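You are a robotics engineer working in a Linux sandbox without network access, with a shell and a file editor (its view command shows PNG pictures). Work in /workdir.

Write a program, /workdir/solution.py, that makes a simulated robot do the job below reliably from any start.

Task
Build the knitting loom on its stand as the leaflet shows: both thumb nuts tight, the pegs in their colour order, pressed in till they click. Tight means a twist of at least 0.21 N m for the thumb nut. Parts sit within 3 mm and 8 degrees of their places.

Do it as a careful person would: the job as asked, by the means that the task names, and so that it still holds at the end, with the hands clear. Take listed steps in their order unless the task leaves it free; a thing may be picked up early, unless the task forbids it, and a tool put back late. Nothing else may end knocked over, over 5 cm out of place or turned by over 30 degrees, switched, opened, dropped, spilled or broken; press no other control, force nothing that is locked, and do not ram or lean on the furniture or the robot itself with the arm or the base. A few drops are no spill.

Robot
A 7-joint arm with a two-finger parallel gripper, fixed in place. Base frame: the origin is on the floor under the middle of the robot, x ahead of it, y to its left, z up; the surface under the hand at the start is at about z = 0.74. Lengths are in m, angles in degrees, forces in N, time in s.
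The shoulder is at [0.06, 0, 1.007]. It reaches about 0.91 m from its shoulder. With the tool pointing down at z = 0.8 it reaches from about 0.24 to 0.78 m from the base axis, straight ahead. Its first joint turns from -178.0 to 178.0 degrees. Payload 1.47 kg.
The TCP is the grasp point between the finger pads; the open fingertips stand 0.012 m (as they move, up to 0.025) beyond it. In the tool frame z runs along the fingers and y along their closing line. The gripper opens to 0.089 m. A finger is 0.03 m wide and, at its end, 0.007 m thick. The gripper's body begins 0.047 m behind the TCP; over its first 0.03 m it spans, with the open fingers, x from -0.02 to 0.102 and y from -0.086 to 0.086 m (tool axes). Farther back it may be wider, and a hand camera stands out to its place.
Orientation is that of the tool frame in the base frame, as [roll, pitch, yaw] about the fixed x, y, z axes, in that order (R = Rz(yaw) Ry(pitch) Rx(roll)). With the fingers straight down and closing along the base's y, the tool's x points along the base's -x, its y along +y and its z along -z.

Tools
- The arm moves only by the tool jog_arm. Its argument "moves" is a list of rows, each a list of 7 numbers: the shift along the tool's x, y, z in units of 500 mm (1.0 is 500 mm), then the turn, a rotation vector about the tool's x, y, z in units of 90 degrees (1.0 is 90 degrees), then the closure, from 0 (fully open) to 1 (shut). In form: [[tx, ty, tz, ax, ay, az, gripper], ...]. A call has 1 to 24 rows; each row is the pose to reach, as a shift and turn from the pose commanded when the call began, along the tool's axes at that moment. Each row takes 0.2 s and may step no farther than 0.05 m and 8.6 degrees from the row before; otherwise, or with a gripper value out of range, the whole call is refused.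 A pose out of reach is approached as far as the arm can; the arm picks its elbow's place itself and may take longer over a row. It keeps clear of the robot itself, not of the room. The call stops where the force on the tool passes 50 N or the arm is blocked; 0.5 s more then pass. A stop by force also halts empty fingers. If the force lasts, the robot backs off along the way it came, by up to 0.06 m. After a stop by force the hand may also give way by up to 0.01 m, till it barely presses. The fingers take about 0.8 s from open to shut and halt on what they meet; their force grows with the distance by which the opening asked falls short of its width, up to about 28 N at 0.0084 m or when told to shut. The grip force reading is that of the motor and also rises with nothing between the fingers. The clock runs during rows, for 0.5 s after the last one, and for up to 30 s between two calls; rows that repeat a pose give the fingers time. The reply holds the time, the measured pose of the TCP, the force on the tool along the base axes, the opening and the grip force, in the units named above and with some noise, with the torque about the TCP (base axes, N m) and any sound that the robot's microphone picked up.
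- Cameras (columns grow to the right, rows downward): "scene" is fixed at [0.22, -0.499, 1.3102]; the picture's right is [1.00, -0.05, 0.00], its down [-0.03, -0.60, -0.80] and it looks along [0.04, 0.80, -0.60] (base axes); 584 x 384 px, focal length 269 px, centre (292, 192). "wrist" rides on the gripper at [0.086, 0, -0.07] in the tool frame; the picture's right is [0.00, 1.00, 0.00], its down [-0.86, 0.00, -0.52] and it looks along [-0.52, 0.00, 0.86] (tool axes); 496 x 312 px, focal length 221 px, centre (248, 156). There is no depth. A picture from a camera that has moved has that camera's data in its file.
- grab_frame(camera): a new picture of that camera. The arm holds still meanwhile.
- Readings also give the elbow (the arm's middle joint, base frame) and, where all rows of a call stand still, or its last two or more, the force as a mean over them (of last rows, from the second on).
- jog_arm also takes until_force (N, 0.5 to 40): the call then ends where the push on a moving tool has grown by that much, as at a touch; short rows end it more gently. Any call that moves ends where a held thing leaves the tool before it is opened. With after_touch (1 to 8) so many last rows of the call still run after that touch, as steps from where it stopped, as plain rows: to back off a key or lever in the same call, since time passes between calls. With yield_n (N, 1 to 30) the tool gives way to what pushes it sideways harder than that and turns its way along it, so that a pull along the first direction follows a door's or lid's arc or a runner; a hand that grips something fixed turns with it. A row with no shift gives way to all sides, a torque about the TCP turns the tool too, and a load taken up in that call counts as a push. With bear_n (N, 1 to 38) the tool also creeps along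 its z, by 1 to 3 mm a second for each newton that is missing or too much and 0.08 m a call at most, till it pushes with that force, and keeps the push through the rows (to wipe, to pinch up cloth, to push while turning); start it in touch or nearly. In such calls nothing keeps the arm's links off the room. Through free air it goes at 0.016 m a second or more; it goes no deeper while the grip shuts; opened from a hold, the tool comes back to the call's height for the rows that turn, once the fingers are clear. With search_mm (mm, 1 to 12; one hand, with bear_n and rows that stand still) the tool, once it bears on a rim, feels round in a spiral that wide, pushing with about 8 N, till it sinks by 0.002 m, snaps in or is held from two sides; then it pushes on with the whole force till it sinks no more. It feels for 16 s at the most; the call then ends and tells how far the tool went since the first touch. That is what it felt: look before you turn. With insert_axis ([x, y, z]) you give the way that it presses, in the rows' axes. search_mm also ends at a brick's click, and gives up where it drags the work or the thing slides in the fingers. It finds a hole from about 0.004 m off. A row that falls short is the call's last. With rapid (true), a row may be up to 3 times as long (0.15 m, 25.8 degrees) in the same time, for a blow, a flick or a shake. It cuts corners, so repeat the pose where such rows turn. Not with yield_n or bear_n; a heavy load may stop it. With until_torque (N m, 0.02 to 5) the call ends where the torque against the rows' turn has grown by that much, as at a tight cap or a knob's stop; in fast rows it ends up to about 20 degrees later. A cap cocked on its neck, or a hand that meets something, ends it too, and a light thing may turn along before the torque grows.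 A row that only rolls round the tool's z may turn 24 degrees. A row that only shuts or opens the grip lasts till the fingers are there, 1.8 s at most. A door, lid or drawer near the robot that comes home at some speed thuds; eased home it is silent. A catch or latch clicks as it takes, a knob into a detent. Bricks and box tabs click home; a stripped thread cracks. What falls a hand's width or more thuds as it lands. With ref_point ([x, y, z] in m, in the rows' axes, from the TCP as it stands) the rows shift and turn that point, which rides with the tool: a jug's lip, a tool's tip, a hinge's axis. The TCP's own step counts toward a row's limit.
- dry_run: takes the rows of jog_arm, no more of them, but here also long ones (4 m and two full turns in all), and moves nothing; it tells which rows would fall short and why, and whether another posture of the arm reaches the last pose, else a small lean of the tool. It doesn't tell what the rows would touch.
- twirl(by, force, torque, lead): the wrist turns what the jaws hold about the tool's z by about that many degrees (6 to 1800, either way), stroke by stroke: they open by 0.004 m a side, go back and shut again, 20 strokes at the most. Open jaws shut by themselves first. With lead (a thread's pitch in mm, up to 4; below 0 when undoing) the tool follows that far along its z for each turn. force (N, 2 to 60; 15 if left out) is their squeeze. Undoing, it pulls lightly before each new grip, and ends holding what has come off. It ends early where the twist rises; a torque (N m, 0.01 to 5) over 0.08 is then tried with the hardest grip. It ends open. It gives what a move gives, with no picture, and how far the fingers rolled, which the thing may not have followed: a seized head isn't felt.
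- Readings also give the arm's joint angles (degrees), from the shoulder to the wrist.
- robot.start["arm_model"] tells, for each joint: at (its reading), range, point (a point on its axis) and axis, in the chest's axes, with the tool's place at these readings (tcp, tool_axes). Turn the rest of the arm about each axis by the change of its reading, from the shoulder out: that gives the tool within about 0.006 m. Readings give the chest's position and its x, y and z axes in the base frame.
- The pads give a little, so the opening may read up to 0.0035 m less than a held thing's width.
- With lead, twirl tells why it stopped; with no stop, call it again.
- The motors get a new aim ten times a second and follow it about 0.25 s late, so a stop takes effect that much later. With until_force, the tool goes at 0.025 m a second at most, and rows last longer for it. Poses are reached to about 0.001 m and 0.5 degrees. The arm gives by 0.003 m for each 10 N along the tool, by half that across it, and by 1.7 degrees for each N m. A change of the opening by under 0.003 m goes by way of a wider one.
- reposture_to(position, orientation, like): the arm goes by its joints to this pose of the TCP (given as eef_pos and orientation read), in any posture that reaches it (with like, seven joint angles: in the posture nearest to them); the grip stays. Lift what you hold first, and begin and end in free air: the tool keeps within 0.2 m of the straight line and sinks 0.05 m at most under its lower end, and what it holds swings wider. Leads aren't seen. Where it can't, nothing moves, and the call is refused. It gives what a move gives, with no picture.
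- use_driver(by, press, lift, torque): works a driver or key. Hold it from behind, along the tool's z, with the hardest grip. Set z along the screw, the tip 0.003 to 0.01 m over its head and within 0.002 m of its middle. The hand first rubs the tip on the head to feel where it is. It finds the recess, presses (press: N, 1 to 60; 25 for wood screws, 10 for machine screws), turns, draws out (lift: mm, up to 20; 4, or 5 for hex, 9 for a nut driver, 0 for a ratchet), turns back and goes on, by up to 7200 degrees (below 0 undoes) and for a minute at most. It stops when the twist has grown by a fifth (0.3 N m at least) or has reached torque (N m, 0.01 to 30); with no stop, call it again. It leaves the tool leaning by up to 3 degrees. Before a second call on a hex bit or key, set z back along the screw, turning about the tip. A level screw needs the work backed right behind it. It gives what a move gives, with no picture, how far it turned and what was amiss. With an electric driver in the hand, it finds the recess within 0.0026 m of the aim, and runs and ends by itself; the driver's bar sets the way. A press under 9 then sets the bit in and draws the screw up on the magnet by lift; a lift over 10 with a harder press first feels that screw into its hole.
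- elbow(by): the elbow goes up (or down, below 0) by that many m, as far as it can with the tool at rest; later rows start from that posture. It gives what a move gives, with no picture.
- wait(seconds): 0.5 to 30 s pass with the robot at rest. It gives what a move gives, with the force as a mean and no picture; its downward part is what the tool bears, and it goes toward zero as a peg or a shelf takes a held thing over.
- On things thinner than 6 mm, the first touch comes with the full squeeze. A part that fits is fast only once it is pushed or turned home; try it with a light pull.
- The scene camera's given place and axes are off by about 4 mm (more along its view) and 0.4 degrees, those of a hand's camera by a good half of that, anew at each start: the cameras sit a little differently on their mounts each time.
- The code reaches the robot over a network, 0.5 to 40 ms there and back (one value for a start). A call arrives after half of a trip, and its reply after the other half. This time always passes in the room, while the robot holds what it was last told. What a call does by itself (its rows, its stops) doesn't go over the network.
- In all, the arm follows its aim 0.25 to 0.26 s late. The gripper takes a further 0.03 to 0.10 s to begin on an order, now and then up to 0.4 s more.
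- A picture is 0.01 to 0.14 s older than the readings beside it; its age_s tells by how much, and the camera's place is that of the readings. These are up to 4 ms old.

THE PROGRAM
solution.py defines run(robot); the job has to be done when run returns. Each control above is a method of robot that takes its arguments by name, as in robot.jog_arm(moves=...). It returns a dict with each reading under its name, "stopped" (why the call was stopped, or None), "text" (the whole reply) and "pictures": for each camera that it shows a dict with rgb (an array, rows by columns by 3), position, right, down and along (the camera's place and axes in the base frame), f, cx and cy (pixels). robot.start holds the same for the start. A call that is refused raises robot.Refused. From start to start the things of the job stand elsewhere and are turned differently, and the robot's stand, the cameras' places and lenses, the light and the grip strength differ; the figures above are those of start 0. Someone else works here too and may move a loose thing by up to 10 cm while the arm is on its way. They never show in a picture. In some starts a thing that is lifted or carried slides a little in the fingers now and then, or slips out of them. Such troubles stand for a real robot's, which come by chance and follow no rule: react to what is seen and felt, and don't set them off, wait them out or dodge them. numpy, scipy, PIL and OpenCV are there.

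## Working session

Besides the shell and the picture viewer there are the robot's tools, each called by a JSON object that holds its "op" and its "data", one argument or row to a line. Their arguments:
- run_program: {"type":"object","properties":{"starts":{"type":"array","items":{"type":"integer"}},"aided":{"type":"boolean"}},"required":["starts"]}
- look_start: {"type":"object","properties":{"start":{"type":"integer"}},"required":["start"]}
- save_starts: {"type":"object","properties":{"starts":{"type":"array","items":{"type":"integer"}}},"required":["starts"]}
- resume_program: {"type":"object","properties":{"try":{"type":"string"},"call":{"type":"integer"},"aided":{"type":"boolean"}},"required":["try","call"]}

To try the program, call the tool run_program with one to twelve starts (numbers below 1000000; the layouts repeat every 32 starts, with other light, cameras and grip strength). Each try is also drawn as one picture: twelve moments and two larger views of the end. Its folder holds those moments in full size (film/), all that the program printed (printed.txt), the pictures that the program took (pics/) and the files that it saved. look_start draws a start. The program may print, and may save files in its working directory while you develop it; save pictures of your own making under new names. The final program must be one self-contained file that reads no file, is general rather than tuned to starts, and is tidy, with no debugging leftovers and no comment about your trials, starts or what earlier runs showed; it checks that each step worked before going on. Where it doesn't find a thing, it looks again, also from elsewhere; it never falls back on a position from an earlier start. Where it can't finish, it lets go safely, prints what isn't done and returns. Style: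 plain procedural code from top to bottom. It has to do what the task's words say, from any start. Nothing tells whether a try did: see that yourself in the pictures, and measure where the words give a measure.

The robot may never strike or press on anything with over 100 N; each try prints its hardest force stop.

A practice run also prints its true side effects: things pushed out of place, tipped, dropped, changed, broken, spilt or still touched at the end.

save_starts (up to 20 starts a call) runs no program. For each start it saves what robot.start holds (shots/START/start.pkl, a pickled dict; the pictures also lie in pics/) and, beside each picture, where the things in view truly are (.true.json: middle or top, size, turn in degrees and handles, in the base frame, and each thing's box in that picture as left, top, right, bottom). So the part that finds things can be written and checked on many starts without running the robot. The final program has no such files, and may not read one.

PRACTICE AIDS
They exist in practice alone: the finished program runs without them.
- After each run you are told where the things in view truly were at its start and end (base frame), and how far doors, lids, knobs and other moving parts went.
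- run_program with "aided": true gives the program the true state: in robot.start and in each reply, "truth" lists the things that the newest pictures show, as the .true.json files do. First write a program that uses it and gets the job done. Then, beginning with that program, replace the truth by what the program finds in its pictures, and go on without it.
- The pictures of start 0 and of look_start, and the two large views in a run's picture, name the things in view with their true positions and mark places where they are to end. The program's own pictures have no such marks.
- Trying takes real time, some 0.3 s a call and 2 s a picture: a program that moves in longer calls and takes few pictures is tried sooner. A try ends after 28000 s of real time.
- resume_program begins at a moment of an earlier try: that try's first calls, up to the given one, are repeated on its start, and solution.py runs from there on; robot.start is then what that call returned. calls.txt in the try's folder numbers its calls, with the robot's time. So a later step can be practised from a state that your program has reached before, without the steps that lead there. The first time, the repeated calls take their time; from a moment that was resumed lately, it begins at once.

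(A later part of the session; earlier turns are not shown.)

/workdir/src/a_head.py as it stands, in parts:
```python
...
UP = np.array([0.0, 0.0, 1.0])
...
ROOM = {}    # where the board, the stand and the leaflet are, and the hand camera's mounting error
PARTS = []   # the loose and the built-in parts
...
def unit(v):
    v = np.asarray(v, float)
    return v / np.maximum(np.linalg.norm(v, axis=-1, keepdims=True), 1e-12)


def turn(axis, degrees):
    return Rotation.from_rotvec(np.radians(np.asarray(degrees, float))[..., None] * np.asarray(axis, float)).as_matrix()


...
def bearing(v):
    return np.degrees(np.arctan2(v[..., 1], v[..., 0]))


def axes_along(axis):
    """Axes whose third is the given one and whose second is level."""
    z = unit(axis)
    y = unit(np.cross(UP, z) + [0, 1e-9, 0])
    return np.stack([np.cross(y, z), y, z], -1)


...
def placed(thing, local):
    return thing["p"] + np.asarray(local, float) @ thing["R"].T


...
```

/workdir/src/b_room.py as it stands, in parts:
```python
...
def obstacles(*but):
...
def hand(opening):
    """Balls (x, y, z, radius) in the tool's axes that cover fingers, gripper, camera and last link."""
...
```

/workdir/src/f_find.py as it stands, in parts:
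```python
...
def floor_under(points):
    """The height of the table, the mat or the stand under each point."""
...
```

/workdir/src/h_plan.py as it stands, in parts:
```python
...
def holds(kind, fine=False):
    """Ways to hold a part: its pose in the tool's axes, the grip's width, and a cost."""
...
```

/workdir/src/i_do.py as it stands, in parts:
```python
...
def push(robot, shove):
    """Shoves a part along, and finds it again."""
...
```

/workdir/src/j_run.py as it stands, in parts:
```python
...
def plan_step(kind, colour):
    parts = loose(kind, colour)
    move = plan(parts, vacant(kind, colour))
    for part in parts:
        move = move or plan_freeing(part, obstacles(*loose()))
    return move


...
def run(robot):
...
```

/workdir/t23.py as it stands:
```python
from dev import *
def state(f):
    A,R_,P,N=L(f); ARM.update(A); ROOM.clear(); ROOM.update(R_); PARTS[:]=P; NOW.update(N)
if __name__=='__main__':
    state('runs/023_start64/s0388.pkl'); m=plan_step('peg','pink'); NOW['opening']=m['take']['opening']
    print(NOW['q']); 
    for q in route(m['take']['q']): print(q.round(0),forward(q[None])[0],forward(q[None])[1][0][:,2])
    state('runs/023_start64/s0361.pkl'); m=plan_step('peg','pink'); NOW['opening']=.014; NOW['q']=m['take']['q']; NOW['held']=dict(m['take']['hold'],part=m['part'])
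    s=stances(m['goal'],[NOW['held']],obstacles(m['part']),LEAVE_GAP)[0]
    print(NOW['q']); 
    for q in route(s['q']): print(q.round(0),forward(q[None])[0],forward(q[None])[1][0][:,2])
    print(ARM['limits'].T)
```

View /workdir/v/a.png

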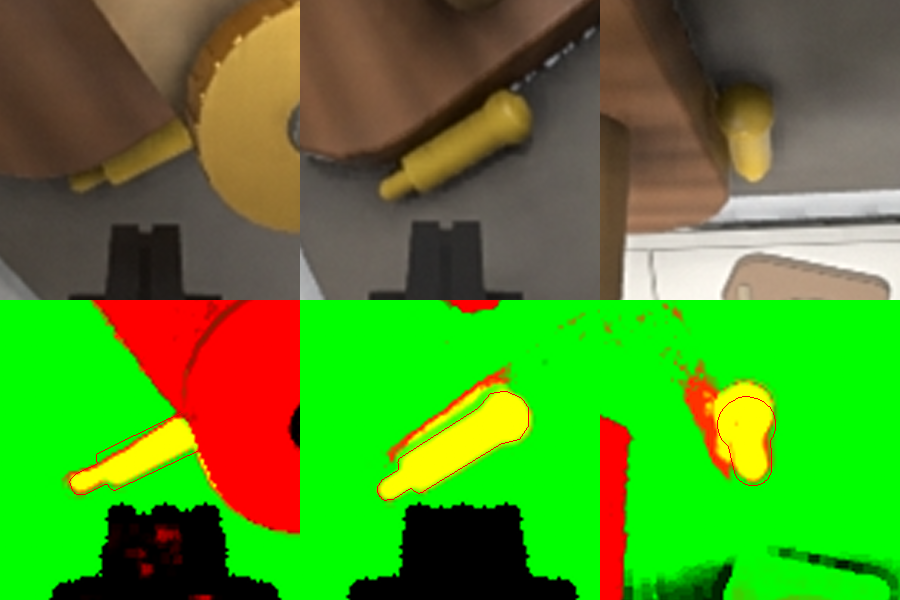

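```bash
cd /workdir && cp -r src old/src_ctx8_start && cat > t38.py <<'EOF'
# t38.py state groups : can a lying peg in a corner be recovered?
from t23 import *
import sys
def lying(u,v,az,z=None,frame='stand'):
    F=ROOM[frame]; c=placed(F,[u,v,0]); 
    fl=floor_under(c[None])[0] if z is None else z
    ax=F['R']@turn(UP,az)@turn([0,1,0],-3)[:,0]
    c[2]=fl+.0062
    return {'kind':'peg','colour':'yellow','built':False,'p':c-ax*.0235,'R':axes_along(ax)}
def cases(g):
    rng=np.random.default_rng(1)
    if g=='A': return [(f'L{v}',lying(-.1375,v,az)) for v in(-.03,0,.03) for az in(92,-92)]
    if g=='a': return [(f'R{v}',lying(.1375,v,az)) for v in(-.03,0,.03) for az in(88,-88)]
    if g=='B': return [(f'F{u}',lying(u,-.0825,az)) for u in(-.07,0,.07) for az in(-2,182)]
    if g=='C': return [(f'B{u}',lying(u,.0825,az)) for u in(-.07,0,.07) for az in(2,178)]
    if g=='D': return [(f'top{u},{v},{az}',lying(u,v,az)) for u,v,az in[(0,0,20),(0,-.05,0),(0,-.05,90),(0,.05,0),(.06,-.04,45),(-.07,.04,10),(.1,-.04,0),(-.1,.04,90),(.04,0,90),(-.06,-.02,135)]]
    if g=='E': return [(f'rack{u},{v},{az}',lying(u,v,az,frame='board')) for u,v,az in[(.23,.0565,0),(.2,.0175,180),(.23,.009,25),(.26,-.047,0),(.23,.073,180),(.162,.037,90),(.162,-.02,-90),(.165,.065,10)]]
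    if g=='F': return [(f'edge{u},{v},{az}',lying(u,v,az,frame='board')) for u,v,az in[(0,.148,0),(-.08,.148,180),(.1,.148,0),(0,.168,0),(0,.165,50),(.2,.148,0),(0,-.148,0),(-.316,0,90),(.32,0,90),(-.2,.15,0),(.22,.17,0)]]
    if g=='G': return [(f'gap{u},{v},{az}',lying(u,v,az)) for u,v,az in[(.148,0,90),(.148,.01,65),(-.15,0,60),(-.156,0,0),(-.156,0,180),(-.16,0,90),(0,-.1,90),(0,-.1,-90),(0,-.095,0)]]
if __name__=='__main__':
  for g in sys.argv[2]:
    state(sys.argv[1])
    for name,peg in cases(g):
        state(sys.argv[1]); ROOM['failed']=[]; PARTS[:]=[p for p in PARTS if p['built']]+[peg]; out=[]; t0=time.time()
        for _ in range(5):
            m=plan_step('peg','yellow')
            if m is None: out.append('NONE'); break
            if 'shift' not in m: out.append(f"take{m['take']['hold']['lean']}:{m['cost']:.0f}"); break
            s=m['shift']@ROOM['board']['R']*1000; z=m['R'][:,2]; w=unit(m['shift'])
            out.append(f"push({s[0]:.0f},{s[1]:.0f}) fwd{np.degrees(np.arcsin(z@w)):.0f} side{np.degrees(np.arcsin(z@np.cross(UP,w))):.0f} roll{abs(m['R'][:,1]@w):.0f}")
            new=m.get('after') or dict(peg,p=peg['p']+m['shift']-.004*w); peg.update(p=new['p'],R=new['R'])
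        print(g,name,f"az{bearing(peg['R'][:,2]@ROOM['board']['R']):.0f}",*out,f'{time.time()-t0:.0f}s',flush=True)
EOF
export OMP_NUM_THREADS=1; (timeout 550 python3 t38.py runs/036_start195/s0592.pkl AaBC > o1.txt 2>&1 &); timeout 550 python3 t38.py runs/036_start195/s0592.pkl DEFG > o2.txt 2>&1; sleep 20; cat o1.txt o2.txt
```

```text
A L-0.03 az93 push(0,64) fwd45 side-0 roll0 NONE 74s
A L-0.03 az-91 push(0,34) fwd45 side-0 roll0 push(0,25) fwd45 side-0 roll0 NONE 109s
A L0 az93 push(0,25) fwd45 side-0 roll0 push(0,15) fwd45 side-0 roll0 NONE 129s
A L0 az-91 push(0,25) fwd45 side-0 roll0 push(0,15) fwd45 side-0 roll0 NONE 126s
A L0.03 az93 NONE 73s
D top0,0,20 az21 NONE 102s
D top0,-0.05,0 az1 NONE 104s
D top0,-0.05,90 az91 NONE 96s
D top0,0.05,0 az1 NONE 96s
D top0.06,-0.04,45 az46 NONE 138s
```

```bash
cd /workdir && pkill -f t38.py; for d in runs/029_* runs/03[0-9]_*; do [ -f $d/log.txt ] && { n=$(grep -c TROUBLE $d/log.txt); [ $n -gt 0 ] && { echo "== $d"; grep -E "TROUBLE|MOVE|PUSH" $d/log.txt | grep -B1 -A1 TROUBLE | head -7 | cut -c1-150; }; }; done 2>&1 | head -120
```

```text
== runs/029_start164
218s c145 a32 MOVE wring(-0.280,-0.018,0.016 t0 az-163) lean 0 w 31 open 46 -> wring(0.002,0.052,0.089 t0 az-37) built 65 real 440
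236s c159 a33 TROUBLE the arm was stopped on its way
274s c196 a43 MOVE wring(-0.223,0.025,0.016 t0 az-142) lean 0 w 31 open 46 -> wring(0.002,0.052,0.089 t0 az-36) built 70 real 516
290s c208 a44 TROUBLE the ring isn't in the grip
310s c227 a48 MOVE wring(-0.225,0.025,0.016 t0 az161) lean 0 w 31 open 46 -> wring(0.002,0.052,0.089 t0 az-35) built 68 real 555
== runs/029_start165
913s c422 a64 MOVE tpeg(0.420,-0.110,0.007 t86 az-129) lean 45 w 14 open 24 -> tpeg(-0.037,0.089,0.109 t0 az-44) built 135 real 1625
929s c430 a65 TROUBLE the peg isn't in the grip
939s c439 a67 MOVE tpeg(0.497,-0.092,0.007 t84 az135) lean 30 w 14 open 24 -> tpeg(-0.037,0.089,0.109 t0 az-44) built 138 real 1660
== runs/029_start172
164s c101 a24 PUSH ypeg(0.271,0.061,0.011 t56 az-14) [44. -0.  0.] 12 real 430
208s c121 a27 TROUBLE a peg can't be pushed
216s c128 a29 MOVE wsleeve(0.104,0.154,0.028 t0 az12) lean -15 w 20 open 30 -> wsleeve(-0.103,0.050,0.054 t0 az-23) built 170 real 488
== runs/029_start174
245s c151 a33 MOVE ynut(-0.138,-0.147,0.012 t51 az-97) lean 0 w 28 open 38 -> ynut(-0.240,-0.010,0.016 t0 az0) rest 176 real 504
255s c155 a34 TROUBLE a part is no longer where it was
272s c168 a38 MOVE ynut(-0.138,-0.147,0.012 t47 az-95) lean 30 w 28 open 38 -> ynut(-0.240,-0.090,0.016 t0 az0) rest 175 real 539
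--
532s c246 a51 MOVE ynut(-0.028,-0.157,0.014 t93 az34) lean -90 w 28 open 38 -> ynut(-0.220,-0.090,0.023 t90 az128) rest 366 real 997
542s c250 a52 TROUBLE a part is no longer where it was
557s c263 a56 MOVE ynut(-0.023,-0.154,0.007 t0 az-118) lean 0 w 28 open 38 -> ynut(-0.220,-0.090,0.016 t0 az0) rest 162 real 1033
== runs/029_start191
201s c140 a31 MOVE ynut(0.182,-0.128,0.016 t0 az112) lean 0 w 28 open 38 -> ynut(-0.220,-0.090,0.016 t0 az0) rest 128 real 408
219s c148 a32 TROUBLE the nut isn't in the grip
246s c170 a38 MOVE ynut(0.134,-0.097,0.016 t0 az-62) lean 0 w 28 open 38 -> ynut(-0.103,0.050,0.103 t0 az-44) built 76 real 465
== runs/035_start194
907s c393 a65 MOVE tpeg(0.165,0.056,0.016 t84 az175) lean -135 w 14 open 24 -> tpeg(-0.420,-0.090,0.007 t90 az132) rest 349 real 1395
940s c408 a67 TROUBLE the peg isn't in the grip
1226s c658 a138 MOVE tpeg(0.232,-0.048,0.016 t86 az-6) lean 90 w 47 open 57 -> tpeg(-0.260,0.010,0.016 t90 az154) rest 387 real 1781
== runs/035_start195
920s c428 a66 MOVE tpeg(0.182,0.039,0.033 t0 az-81) lean 0 w 14 open 24 -> tpeg(0.039,0.010,0.110 t0 az-6) built 68 real 1446
925s c433 a67 TROUBLE a part is no longer where it was
942s c446 a71 MOVE tpeg(0.188,0.036,0.046 t9 az-115) lean 0 w 14 open 24 -> tpeg(0.039,0.010,0.110 t0 az-6) built 68 real 1480
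952s c450 a72 TROUBLE a part is no longer where it was
969s c463 a76 MOVE tpeg(0.182,0.038,0.033 t0 az-89) lean 0 w 14 open 24 -> tpeg(0.039,0.010,0.110 t0 az-6) built 69 real 1516
979s c467 a77 TROUBLE a part is no longer where it was
996s c480 a81 MOVE tpeg(0.188,0.036,0.045 t9 az-118) lean 0 w 14 open 24 -> tpeg(0.039,0.010,0.110 t0 az-6) built 69 real 1556
== runs/035_start207
280s c188 a37 MOVE ynut(0.051,-0.118,0.016 t0 az-24) lean 0 w 28 open 38 -> ynut(-0.103,0.050,0.103 t0 az20) built 82 real 597
295s c200 a38 TROUBLE the nut isn't in the grip
315s c216 a42 MOVE ynut(0.050,-0.118,0.016 t0 az-61) lean 0 w 28 open 38 -> ynut(-0.103,0.050,0.103 t0 az17) built 82 real 634
329s c226 a43 TROUBLE the nut isn't in the grip
349s c242 a47 MOVE ynut(0.051,-0.116,0.016 t0 az-44) lean 0 w 28 open 38 -> ynut(-0.103,0.050,0.103 t0 az16) built 82 real 671
--
1288s c661 a96 MOVE ypeg(0.278,-0.075,0.035 t0 az0) lean 0 w 14 open 24 -> ypeg(0.017,0.104,0.109 t0 az20) built 79 real 2015
== runs/035_start208
209s c128 a30 MOVE wsleeve(0.237,0.175,0.010 t90 az91) lean 45 w 20 open 30 -> wsleeve(0.106,0.051,0.054 t0 az-48) built 200 real 515
216s c132 a31 TROUBLE a part is no longer where it was
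230s c145 a35 MOVE wsleeve(0.289,0.213,0.010 t89 az116) lean 45 w 20 open 30 -> wsleeve(0.106,0.051,0.054 t0 az-46) built 201 real 541
== runs/035_start209
1185s c533 a82 MOVE tpeg(0.149,0.012,0.017 t80 az126) lean -135 w 11 open 19 -> tpeg(-0.360,-0.110,0.007 t90 az-105) rest 361 real 1912
1199s c538 a83 TROUBLE a part is no longer where it was
1206s c546 a85 MOVE tpeg(0.155,0.016,0.016 t84 az122) lean -120 w 11 open 19 -> tpeg(-0.360,-0.110,0.007 t90 az-105) rest 358 real 1940
== runs/035_start212
736s c285 a53 MOVE ppeg(0.293,-0.109,0.016 t89 az25) lean -45 w 14 open 24 -> ppeg(-0.012,0.104,0.109 t0 az-40) built 137 real 1191
750s c294 a54 TROUBLE the peg isn't in the grip
763s c305 a56 MOVE ppeg(0.012,-0.101,0.016 t86 az-113) lean -45 w 14 open 24 -> ppeg(-0.012,0.104,0.109 t0 az-40) built 150 real 1222
== runs/036_start194
1062s c480 a75 MOVE tpeg(-0.220,0.069,0.016 t85 az148) lean -45 w 14 open 24 -> tpeg(-0.036,0.012,0.110 t0 az-29) built 141 real 1617
1076s c488 a76 TROUBLE the peg isn't in the grip
1088s c498 a78 MOVE tpeg(-0.225,0.081,0.016 t89 az141) lean -60 w 14 open 24 -> tpeg(-0.036,0.012,0.110 t0 az-29) built 155 real 1645
== runs/036_start195
1105s c549 a71 MOVE ypeg(0.194,0.129,0.015 t90 az77) lean -110 w 11 open 24 -> ypeg(-0.200,-0.070,0.016 t90 az113) rest 350 real 1789
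1129s c562 a72 TROUBLE the peg isn't in the grip
1202s c592 a78 TROUBLE there is no way to grip a yellow peg
1241s c600 a80 TROUBLE there is no way to grip a yellow peg
1281s c608 a82 TROUBLE there is no way to grip a yellow peg
1321s c616 a84 TROUBLE there is no way to grip a yellow peg
1360s c624 a86 TROUBLE there is no way to grip a yellow peg
== runs/036_start214
1152s c539 a79 MOVE ypeg(-0.220,-0.029,0.016 t85 az-166) lean 15 w 14 open 24 -> ypeg(0.017,0.102,0.109 t0 az-31) built 161 real 1789
1197s c566 a81 TROUBLE the peg doesn't take hold in its hole
1212s c577 a82 MOVE ypeg(0.182,-0.075,0.035 t0 az0) lean 0 w 14 open 24 -> ypeg(-0.011,-0.005,0.109 t0 az-31) built 80 real 1877
1245s c602 a84 MOVE ypeg(0.159,0.100,0.016 t87 az95) lean 90 w 47 open 57 -> ypeg(-0.220,-0.030,0.016 t90 az-166) rest 418 real 1930
1356s c654 a94 TROUBLE there is no way to grip a yellow peg
1356s c654 a94 PUSH ypeg(-0.136,0.040,0.017 t92 az-95) [ 3.02 36.88  0.  ] 45 real 2168
1403s c676 a97 PUSH ypeg(-0.135,0.053,0.016 t91 az-96) [ 3.49 33.82  0.  ] 45 real 2237
== runs/036_start215
533s c254 a50 MOVE ynut(-0.260,-0.029,0.019 t23 az-69) lean 0 w 28 open 38 -> ynut(-0.220,0.070,0.016 t0 az0) rest 138 real 872
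544s c258 a51 TROUBLE a part is no longer where it was
567s c277 a57 MOVE ynut(-0.174,-0.049,0.016 t0 az-57) lean 0 w 28 open 38 -> ynut(-0.105,0.050,0.103 t0 az-30) built 72 real 909
== runs/036_start218
223s c138 a32 MOVE wring(-0.233,0.005,0.016 t0 az141) lean 0 w 31 open 46 -> wring(0.002,0.051,0.088 t0 az-37) built 68 real 490
236s c147 a33 TROUBLE the ring isn't in the grip
252s c162 a37 MOVE wring(-0.231,0.006,0.016 t0 az-132) lean 0 w 31 open 46 -> wring(0.002,0.051,0.088 t0 az-35) built 68 real 521
--
1103s c537 a85 MOVE ypeg(0.151,-0.106,0.016 t86 az116) lean 60 w 14 open 24 -> ypeg(-0.052,0.065,0.109 t0 az-17) built 188 real 1708
1126s c547 a86 TROUBLE the peg isn't in the grip
1136s c557 a88 MOVE ypeg(0.153,-0.111,0.016 t86 az126) lean 60 w 14 open 24 -> ypeg(-0.052,0.065,0.109 t0 az-17) built 188 real 1744
== runs/036_start219
876s c388 a65 MOVE ppeg(-0.218,-0.051,0.017 t81 az-172) lean -45 w 14 open 24 -> ppeg(0.054,0.064,0.109 t0 az10) built 128 real 1340
885s c392 a66 TROUBLE a part is no longer where it was
897s c402 a68 MOVE ppeg(-0.219,-0.050,0.016 t85 az-173) lean -45 w 14 open 24 -> ppeg(0.054,0.064,0.109 t0 az10) built 127 real 1360
--
1369s c695 a98 MOVE ypeg(0.278,-0.075,0.035 t0 az0) lean 0 w 14 open 24 -> ypeg(0.015,0.104,0.109 t0 az10) built 84 real 2010
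1431s c720 a100 TROUBLE the peg doesn't take hold in its hole
1447s c732 a101 MOVE ypeg(0.182,-0.075,0.035 t0 az0) lean 0 w 14 open 24 -> ypeg(0.017,0.109,0.109 t0 az10) built 80 real 2183
== runs/036_start221
226s c149 a30 MOVE wring(-0.303,0.007,0.016 t0 az153) lean 0 w 31 open 46 -> wring(0.002,0.050,0.088 t0 az-28) built 72 real 442
241s c159 a31 TROUBLE the ring isn't in the grip
258s c174 a35 MOVE wring(-0.290,0.005,0.016 t0 az86) lean 0 w 31 open 46 -> wring(0.002,0.050,0.088 t0 az-28) built 69 real 474
--
1416s c748 a105 MOVE ypeg(0.278,-0.019,0.035 t0 az0) lean 0 w 14 open 24 -> ypeg(0.017,0.104,0.109 t0 az-10) built 78 real 2104
1426s c755 a106 TROUBLE the peg isn't in the grip
1437s c765 a108 PUSH ypeg(0.263,0.012,0.016 t88 az20) [44.  0.  0.] 0 real 2130
== runs/036_start236
783s c306 a56 MOVE ppeg(-0.105,-0.183,0.007 t90 az-177) lean 30 w 14 open 24 -> ppeg(0.015,-0.002,0.109 t0 az-22) built 135 real 1339
839s c329 a58 TROUBLE the peg doesn't take hold in its hole
852s c339 a59 MOVE ppeg(0.182,-0.019,0.035 t0 az0) lean 0 w 14 open 24 -> ppeg(0.015,-0.002,0.109 t0 az-22) built 61 real 1426
857s c343 a60 TROUBLE a part is no longer where it was
865s c350 a62 MOVE ppeg(0.194,-0.021,0.028 t87 az-3) lean -60 w 14 open 24 -> ppeg(-0.052,0.036,0.109 t0 az-22) built 154 real 1444
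== runs/036_start254
1100s c531 a88 MOVE tpeg(-0.201,-0.069,0.015 t87 az-59) lean 45 w 14 open 24 -> tpeg(-0.036,0.089,0.109 t0 az-37) built 138 real 1722
1114s c539 a89 TROUBLE the peg isn't in the grip
1126s c550 a91 MOVE tpeg(-0.140,-0.108,0.016 t85 az144) lean -45 w 14 open 24 -> tpeg(-0.036,0.089,0.109 t0 az-37) built 132 real 1747
--
1249s c630 a99 MOVE ypeg(-0.000,-0.131,0.015 t92 az-132) lean -30 w 14 open 24 -> ypeg(0.278,-0.019,0.035 t0 az0) rest 215 real 1952
1261s c635 a100 TROUBLE a part is no longer where it was
1270s c642 a102 MOVE ypeg(-0.001,-0.131,0.015 t89 az-132) lean -30 w 14 open 24 -> ypeg(0.278,-0.019,0.035 t0 az0) rest 224 real 1980
```

```bash
cd /workdir && cat > t39.py <<'EOF'
from t38 import *
import cProfile,pstats
state('runs/036_start195/s0592.pkl'); ROOM['failed']=[]
cProfile.run("m=plan_step('peg','yellow')",'prof')
pstats.Stats('prof').sort_stats('cumtime').print_stats(16)
print(len(holds('peg')),len(holds('peg',True)),len(hand(0.007)),(hand(0.007)[:,3]<.005).sum(),len(obstacles()))
EOF
OMP_NUM_THREADS=1 python3 t39.py | tail -24 | cut -c1-150; cat t16.py t17.py; grep -l PUSH runs/0[23]*/log.txt | xargs grep -h -A4 PUSH | grep -E "PUSH|pushed" | cut -c1-140 | head -40
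```

```text
   Ordered by: cumulative time
   List reduced from 184 to 16 due to restriction <16>

   ncalls  tottime  percall  cumtime  percall filename:lineno(function)
        1    0.000    0.000   57.995   57.995 {built-in method builtins.exec}
        1    0.000    0.000   57.995   57.995 <string>:1(<module>)
        1    0.000    0.000   57.995   57.995 /workdir/src/j_run.py:25(plan_step)
        1    0.000    0.000   57.024   57.024 /workdir/src/h_plan.py:303(plan_freeing)
        2    0.010    0.005   56.639   28.320 /workdir/src/h_plan.py:272(plan_push)
       44    0.212    0.005   56.239    1.278 /workdir/src/h_plan.py:232(push_path)
     2984   15.759    0.005   52.152    0.017 /workdir/src/b_room.py:111(clearance)
    36446   16.620    0.000   22.285    0.001 /workdir/src/b_room.py:13(distance)
    17688    4.948    0.000    5.912    0.000 /workdir/src/b_room.py:118(<genexpr>)
    36518    5.605    0.000    5.665    0.000 /workdir/src/a_head.py:125(within)
    36381    4.778    0.000    4.778    0.000 {method 'nonzero' of 'numpy.ndarray' objects}
     1936    0.021    0.000    4.351    0.002 /workdir/src/h_plan.py:228(sweep_of)
     2016    4.182    0.002    4.314    0.002 /workdir/src/b_room.py:105(spread)
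    36314    1.393    0.000    1.393    0.000 {method 'at' of 'numpy.ufunc' objects}


124 482 207 162 63
exec(open('dev.py').read())
def setup(n):
    A,R_,P,N=L(f'lay/{n}.pkl'); ARM.update(A); ROOM.clear(); ROOM.update(R_); PARTS[:]=P; NOW.update(N)
def desc(p):
    b=within(ROOM['board'],middle(p)); return f"{p['colour'][0]}{p['kind']}({b[0]:.3f},{b[1]:.3f},{b[2]:.3f} r{np.linalg.norm((p['p']-ARM['points'][0])[:2]):.2f} t{angle(p['R'][:,2],UP):.0f} az{bearing(p['R'][:,2]@ROOM['board']['R']):.0f})"
def why(p):
    H=holds(p['kind']); f=lambda b:min(s['cost'] for s in stances(p,H,b,.005))<np.inf
    return ':'+('T' if f(obstacles(p)) else '-')+('N' if f(obstacles(*loose())) else '-')+('L' if f(obstacles(*PARTS)) else '-')
STEPS=[('sleeve','wood'),('ring','wood'),('nut','yellow'),('peg','pink'),('peg','teal'),('peg','yellow')]
if __name__=='__main__':
  for n in map(int,sys.argv[1:]):
    setup(n); t0=time.time(); out=[]; bad=[]
    for kind,col in STEPS:
        for k in range(14):
            goals=[g for g in loom_places(kind,col) if not any(p['built'] and np.linalg.norm(p['p']-g['p'])<.005 and p['kind']==kind for p in PARTS)]
            if not goals or not loose(kind,col): break
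            m=plan(loose(kind,col),goals)
            if m is None:
                for p,g in zip(loose(kind,col),goals): bad.append(desc(p)+why(p)); p.update(p=g['p'],R=g['R'],built=True)
                break
            g=m['goal']; h=m['take']['hold']
            out.append(f"{kind[0]}{h['lean']}{'e' if h['width']>.04 or (kind=='nut' and h['width']<.02) else ''}{'n' if m['take']['opening']-h['span']<.007 else ''}"+('' if g['built'] else '>R' if g['entry'] else '>S'))
            m['part'].update(p=g['p'],R=g['R'],built=g['built'])
    print(n,f'{time.time()-t0:.0f}s',' '.join(o for o in out if o!='p0'),'BAD' if bad else '',*bad,flush=True)
exec(open('t16.py').read().split("if __name__")[0])
for n in map(int,sys.argv[1:]):
    setup(n); t0=time.time()
    frame=[b for k,c in STEPS[:3] for g in loom_places(k,c) for b in part_solids(g)]
    for p in loose():
      for it in range(4):
        later=obstacles(*PARTS)+(frame if p['kind'] not in('ring','sleeve') else [])
        if can_take(p,later,WIDE_GAP) or can_take(p,later,NARROW_GAP,True): break
        t=time.time(); m=plan_freeing(p,later)
        if m is None: print(n,desc(p),'NONE'); break
        if 'shift' in m:
            print(n,desc(p),'push',m['part'] is p,(m['shift']@ROOM['board']['R']).round(3),'lean',round(angle(m['R'][:,2],-UP)),within(ROOM['board'],m['p']).round(3),round(m['cost']),f'{time.time()-t:.0f}s',flush=True); break
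        print(n,desc(p),'aside',desc(m['part']),desc(m['goal']),f'{time.time()-t:.0f}s'); m['part'].update(p=m['goal']['p'],R=m['goal']['R'])
88s c63 a19 PUSH ypeg(0.270,0.006,0.017 t90 az29) [34. -0.  0.] 0 real 168
115s c72 a20   pushed [ 1.1 -0.5  0.6]  F [-0.4, -0.3, -0.1] M [0.0, 0.0, 0.04] w 0.01
88s c61 a19 PUSH ppeg(0.150,-0.011,0.016 t86 az109) [ 0. 70.  0.] 12 real 189
114s c71 a20   pushed [-31.8 -30.2   0.8]  F [0.6, -0.3, -0.1] M [0.0, 0.01, -0.01] w 0.01 stopped in row 8: the force on the tool changed b
124s c80 a22 PUSH ppeg(0.151,-0.001,0.016 t90 az102) [  7.33 -33.2    0.  ] 45 real 242
150s c91 a23   pushed [17.  27.5  1.6]  F [1.6, -1.1, 0.4] M [0.01, -0.01, 0.0] w 0.01 stopped in row 3: the force on the tool changed by as
159s c101 a25 PUSH ppeg(0.151,0.000,0.015 t88 az102) [ 0. 64.  0.] 12 real 290
181s c110 a26   pushed [-26.2 -28.8   0.9]  F [0.4, -0.3, 2.1] M [-0.04, -0.01, 0.0] w 0.01 stopped in row 8: the force on the tool changed 
192s c121 a28 PUSH ppeg(0.150,0.010,0.016 t88 az97) [  3.95 -33.77   0.  ] 45 real 338
225s c139 a31 TROUBLE a peg can't be pushed
225s c139 a31 PUSH ppeg(0.150,0.010,0.015 t87 az96) [ 0. 64.  0.] 25 real 388
250s c152 a32   pushed [-33.4 -35.5   1.4]  F [-0.5, -1.3, 3.4] M [-0.03, 0.02, -0.01] w 0.00 stopped in row 6: the force on the tool change
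93s c64 a19 PUSH ypeg(0.271,0.006,0.018 t90 az29) [34. -0.  0.] 0 real 208
124s c77 a20   pushed [-12.4  12.8   1. ]  F [0.1, 0.4, 0.7] M [0.04, 0.0, 0.01] w 8.0 stopped in row 6: the force on the tool changed by as
133s c87 a22 PUSH ypeg(0.273,0.008,0.016 t83 az32) [34. -0.  0.] 0 real 263
156s c97 a23   pushed [-0.2 -0.4 -0.4]  F [0.3, 0.5, 0.5] M [0.02, 0.0, 0.0] w 6.6
99s c65 a19 PUSH tpeg(0.254,0.003,0.015 t86 az4) [43.9   2.94  0.  ] 0 real 216
127s c72 a20   pushed [ 0.1 -0.4  0.8]  F [-1.0, 1.4, 2.6] M [-0.02, -0.01, 0.0] w 8.2
61s c56 a17 PUSH ppeg(0.247,0.059,0.016 t86 az165) [44.  0.  0.] 0 real 169
106s c64 a18   pushed [-0.3 -0.1 -0.3]  F [-0.4, 0.0, -0.1] M [0.01, 0.0, -0.01] w 7.9
115s c73 a20 PUSH ypeg(0.167,0.003,0.016 t89 az-126) [-14.   0.   0.] 12 real 250
149s c81 a21   pushed [0.5 0.7 0.4]  F [-0.9, 0.2, 0.3] M [0.01, 0.0, 0.01] w 8.1
158s c91 a23 PUSH ypeg(0.164,0.004,0.016 t86 az-127) [-14.   0.   0.] 0 real 314
193s c99 a24   pushed [ 0.3 -0.2  0.7]  F [0.8, 0.1, 1.7] M [0.01, -0.03, -0.02] w 7.9
65s c58 a17 PUSH ypeg(0.244,-0.043,0.016 t89 az9) [44. -0.  0.] 0 real 178
112s c72 a18   pushed [-9.2 12.4  2.9]  F [0.5, -0.3, 0.8] M [-0.02, -0.03, -0.04] w 8.1 stopped in row 9: the force on the tool changed by 
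122s c82 a20 PUSH ypeg(0.255,-0.045,0.017 t80 az2) [43.98  1.47  0.  ] 0 real 252
151s c94 a21   pushed [-17.4  19.3   2.7]  F [1.5, -0.4, 4.2] M [-0.01, -0.08, 0.02] w 7.5 stopped in row 6: the force on the tool changed b
160s c104 a23 PUSH ypeg(0.256,-0.042,0.017 t93 az4) [24.  0.  0.] 0 real 303
186s c112 a24   pushed [-0.5 -0.4  0.5]  F [-0.1, -0.5, -0.5] M [-0.02, 0.02, 0.02] w 8.0
64s c58 a17 PUSH tpeg(0.156,0.086,0.015 t85 az-113) [ 0. 24.  0.] 45 real 177
109s c71 a18   pushed [-1.1  0.1  1.3]  F [-1.1, -0.6, 3.8] M [0.04, -0.01, -0.02] w 8.0
56s c57 a17 PUSH tpeg(0.269,0.067,0.016 t89 az19) [34. -0.  0.] 0 real 170
101s c69 a18   pushed [ 1.3 -1.4  2.7]  F [0.8, 1.1, 3.2] M [-0.03, -0.03, -0.04] w 7.7
111s c79 a20 PUSH ypeg(0.245,0.014,0.016 t90 az-166) [29. -0.  0.] 0 real 257
154s c94 a21   pushed [ 0.3 -0.2  1.2]  F [0.0, -0.1, 0.1] M [0.01, -0.01, 0.02] w 8.4
257s c142 a30 PUSH ypeg(0.268,0.016,0.016 t88 az-162) [24. -0.  0.] 0 real 438
281s c157 a31   pushed [ 0.3 -1.9 -0.4]  F [0.0, 0.1, 1.0] M [0.02, 0.0, 0.0] w 8.3
93s c63 a19 PUSH ypeg(0.231,-0.044,0.016 t88 az-151) [-84.  -0.   0.] 12 real 194
121s c73 a20   pushed [ 8.  -6.9  2.5]  F [-0.1, -1.3, 2.7] M [-0.04, 0.05, -0.01] w 11.9 stopped in row 21: the force on the tool changed b
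```

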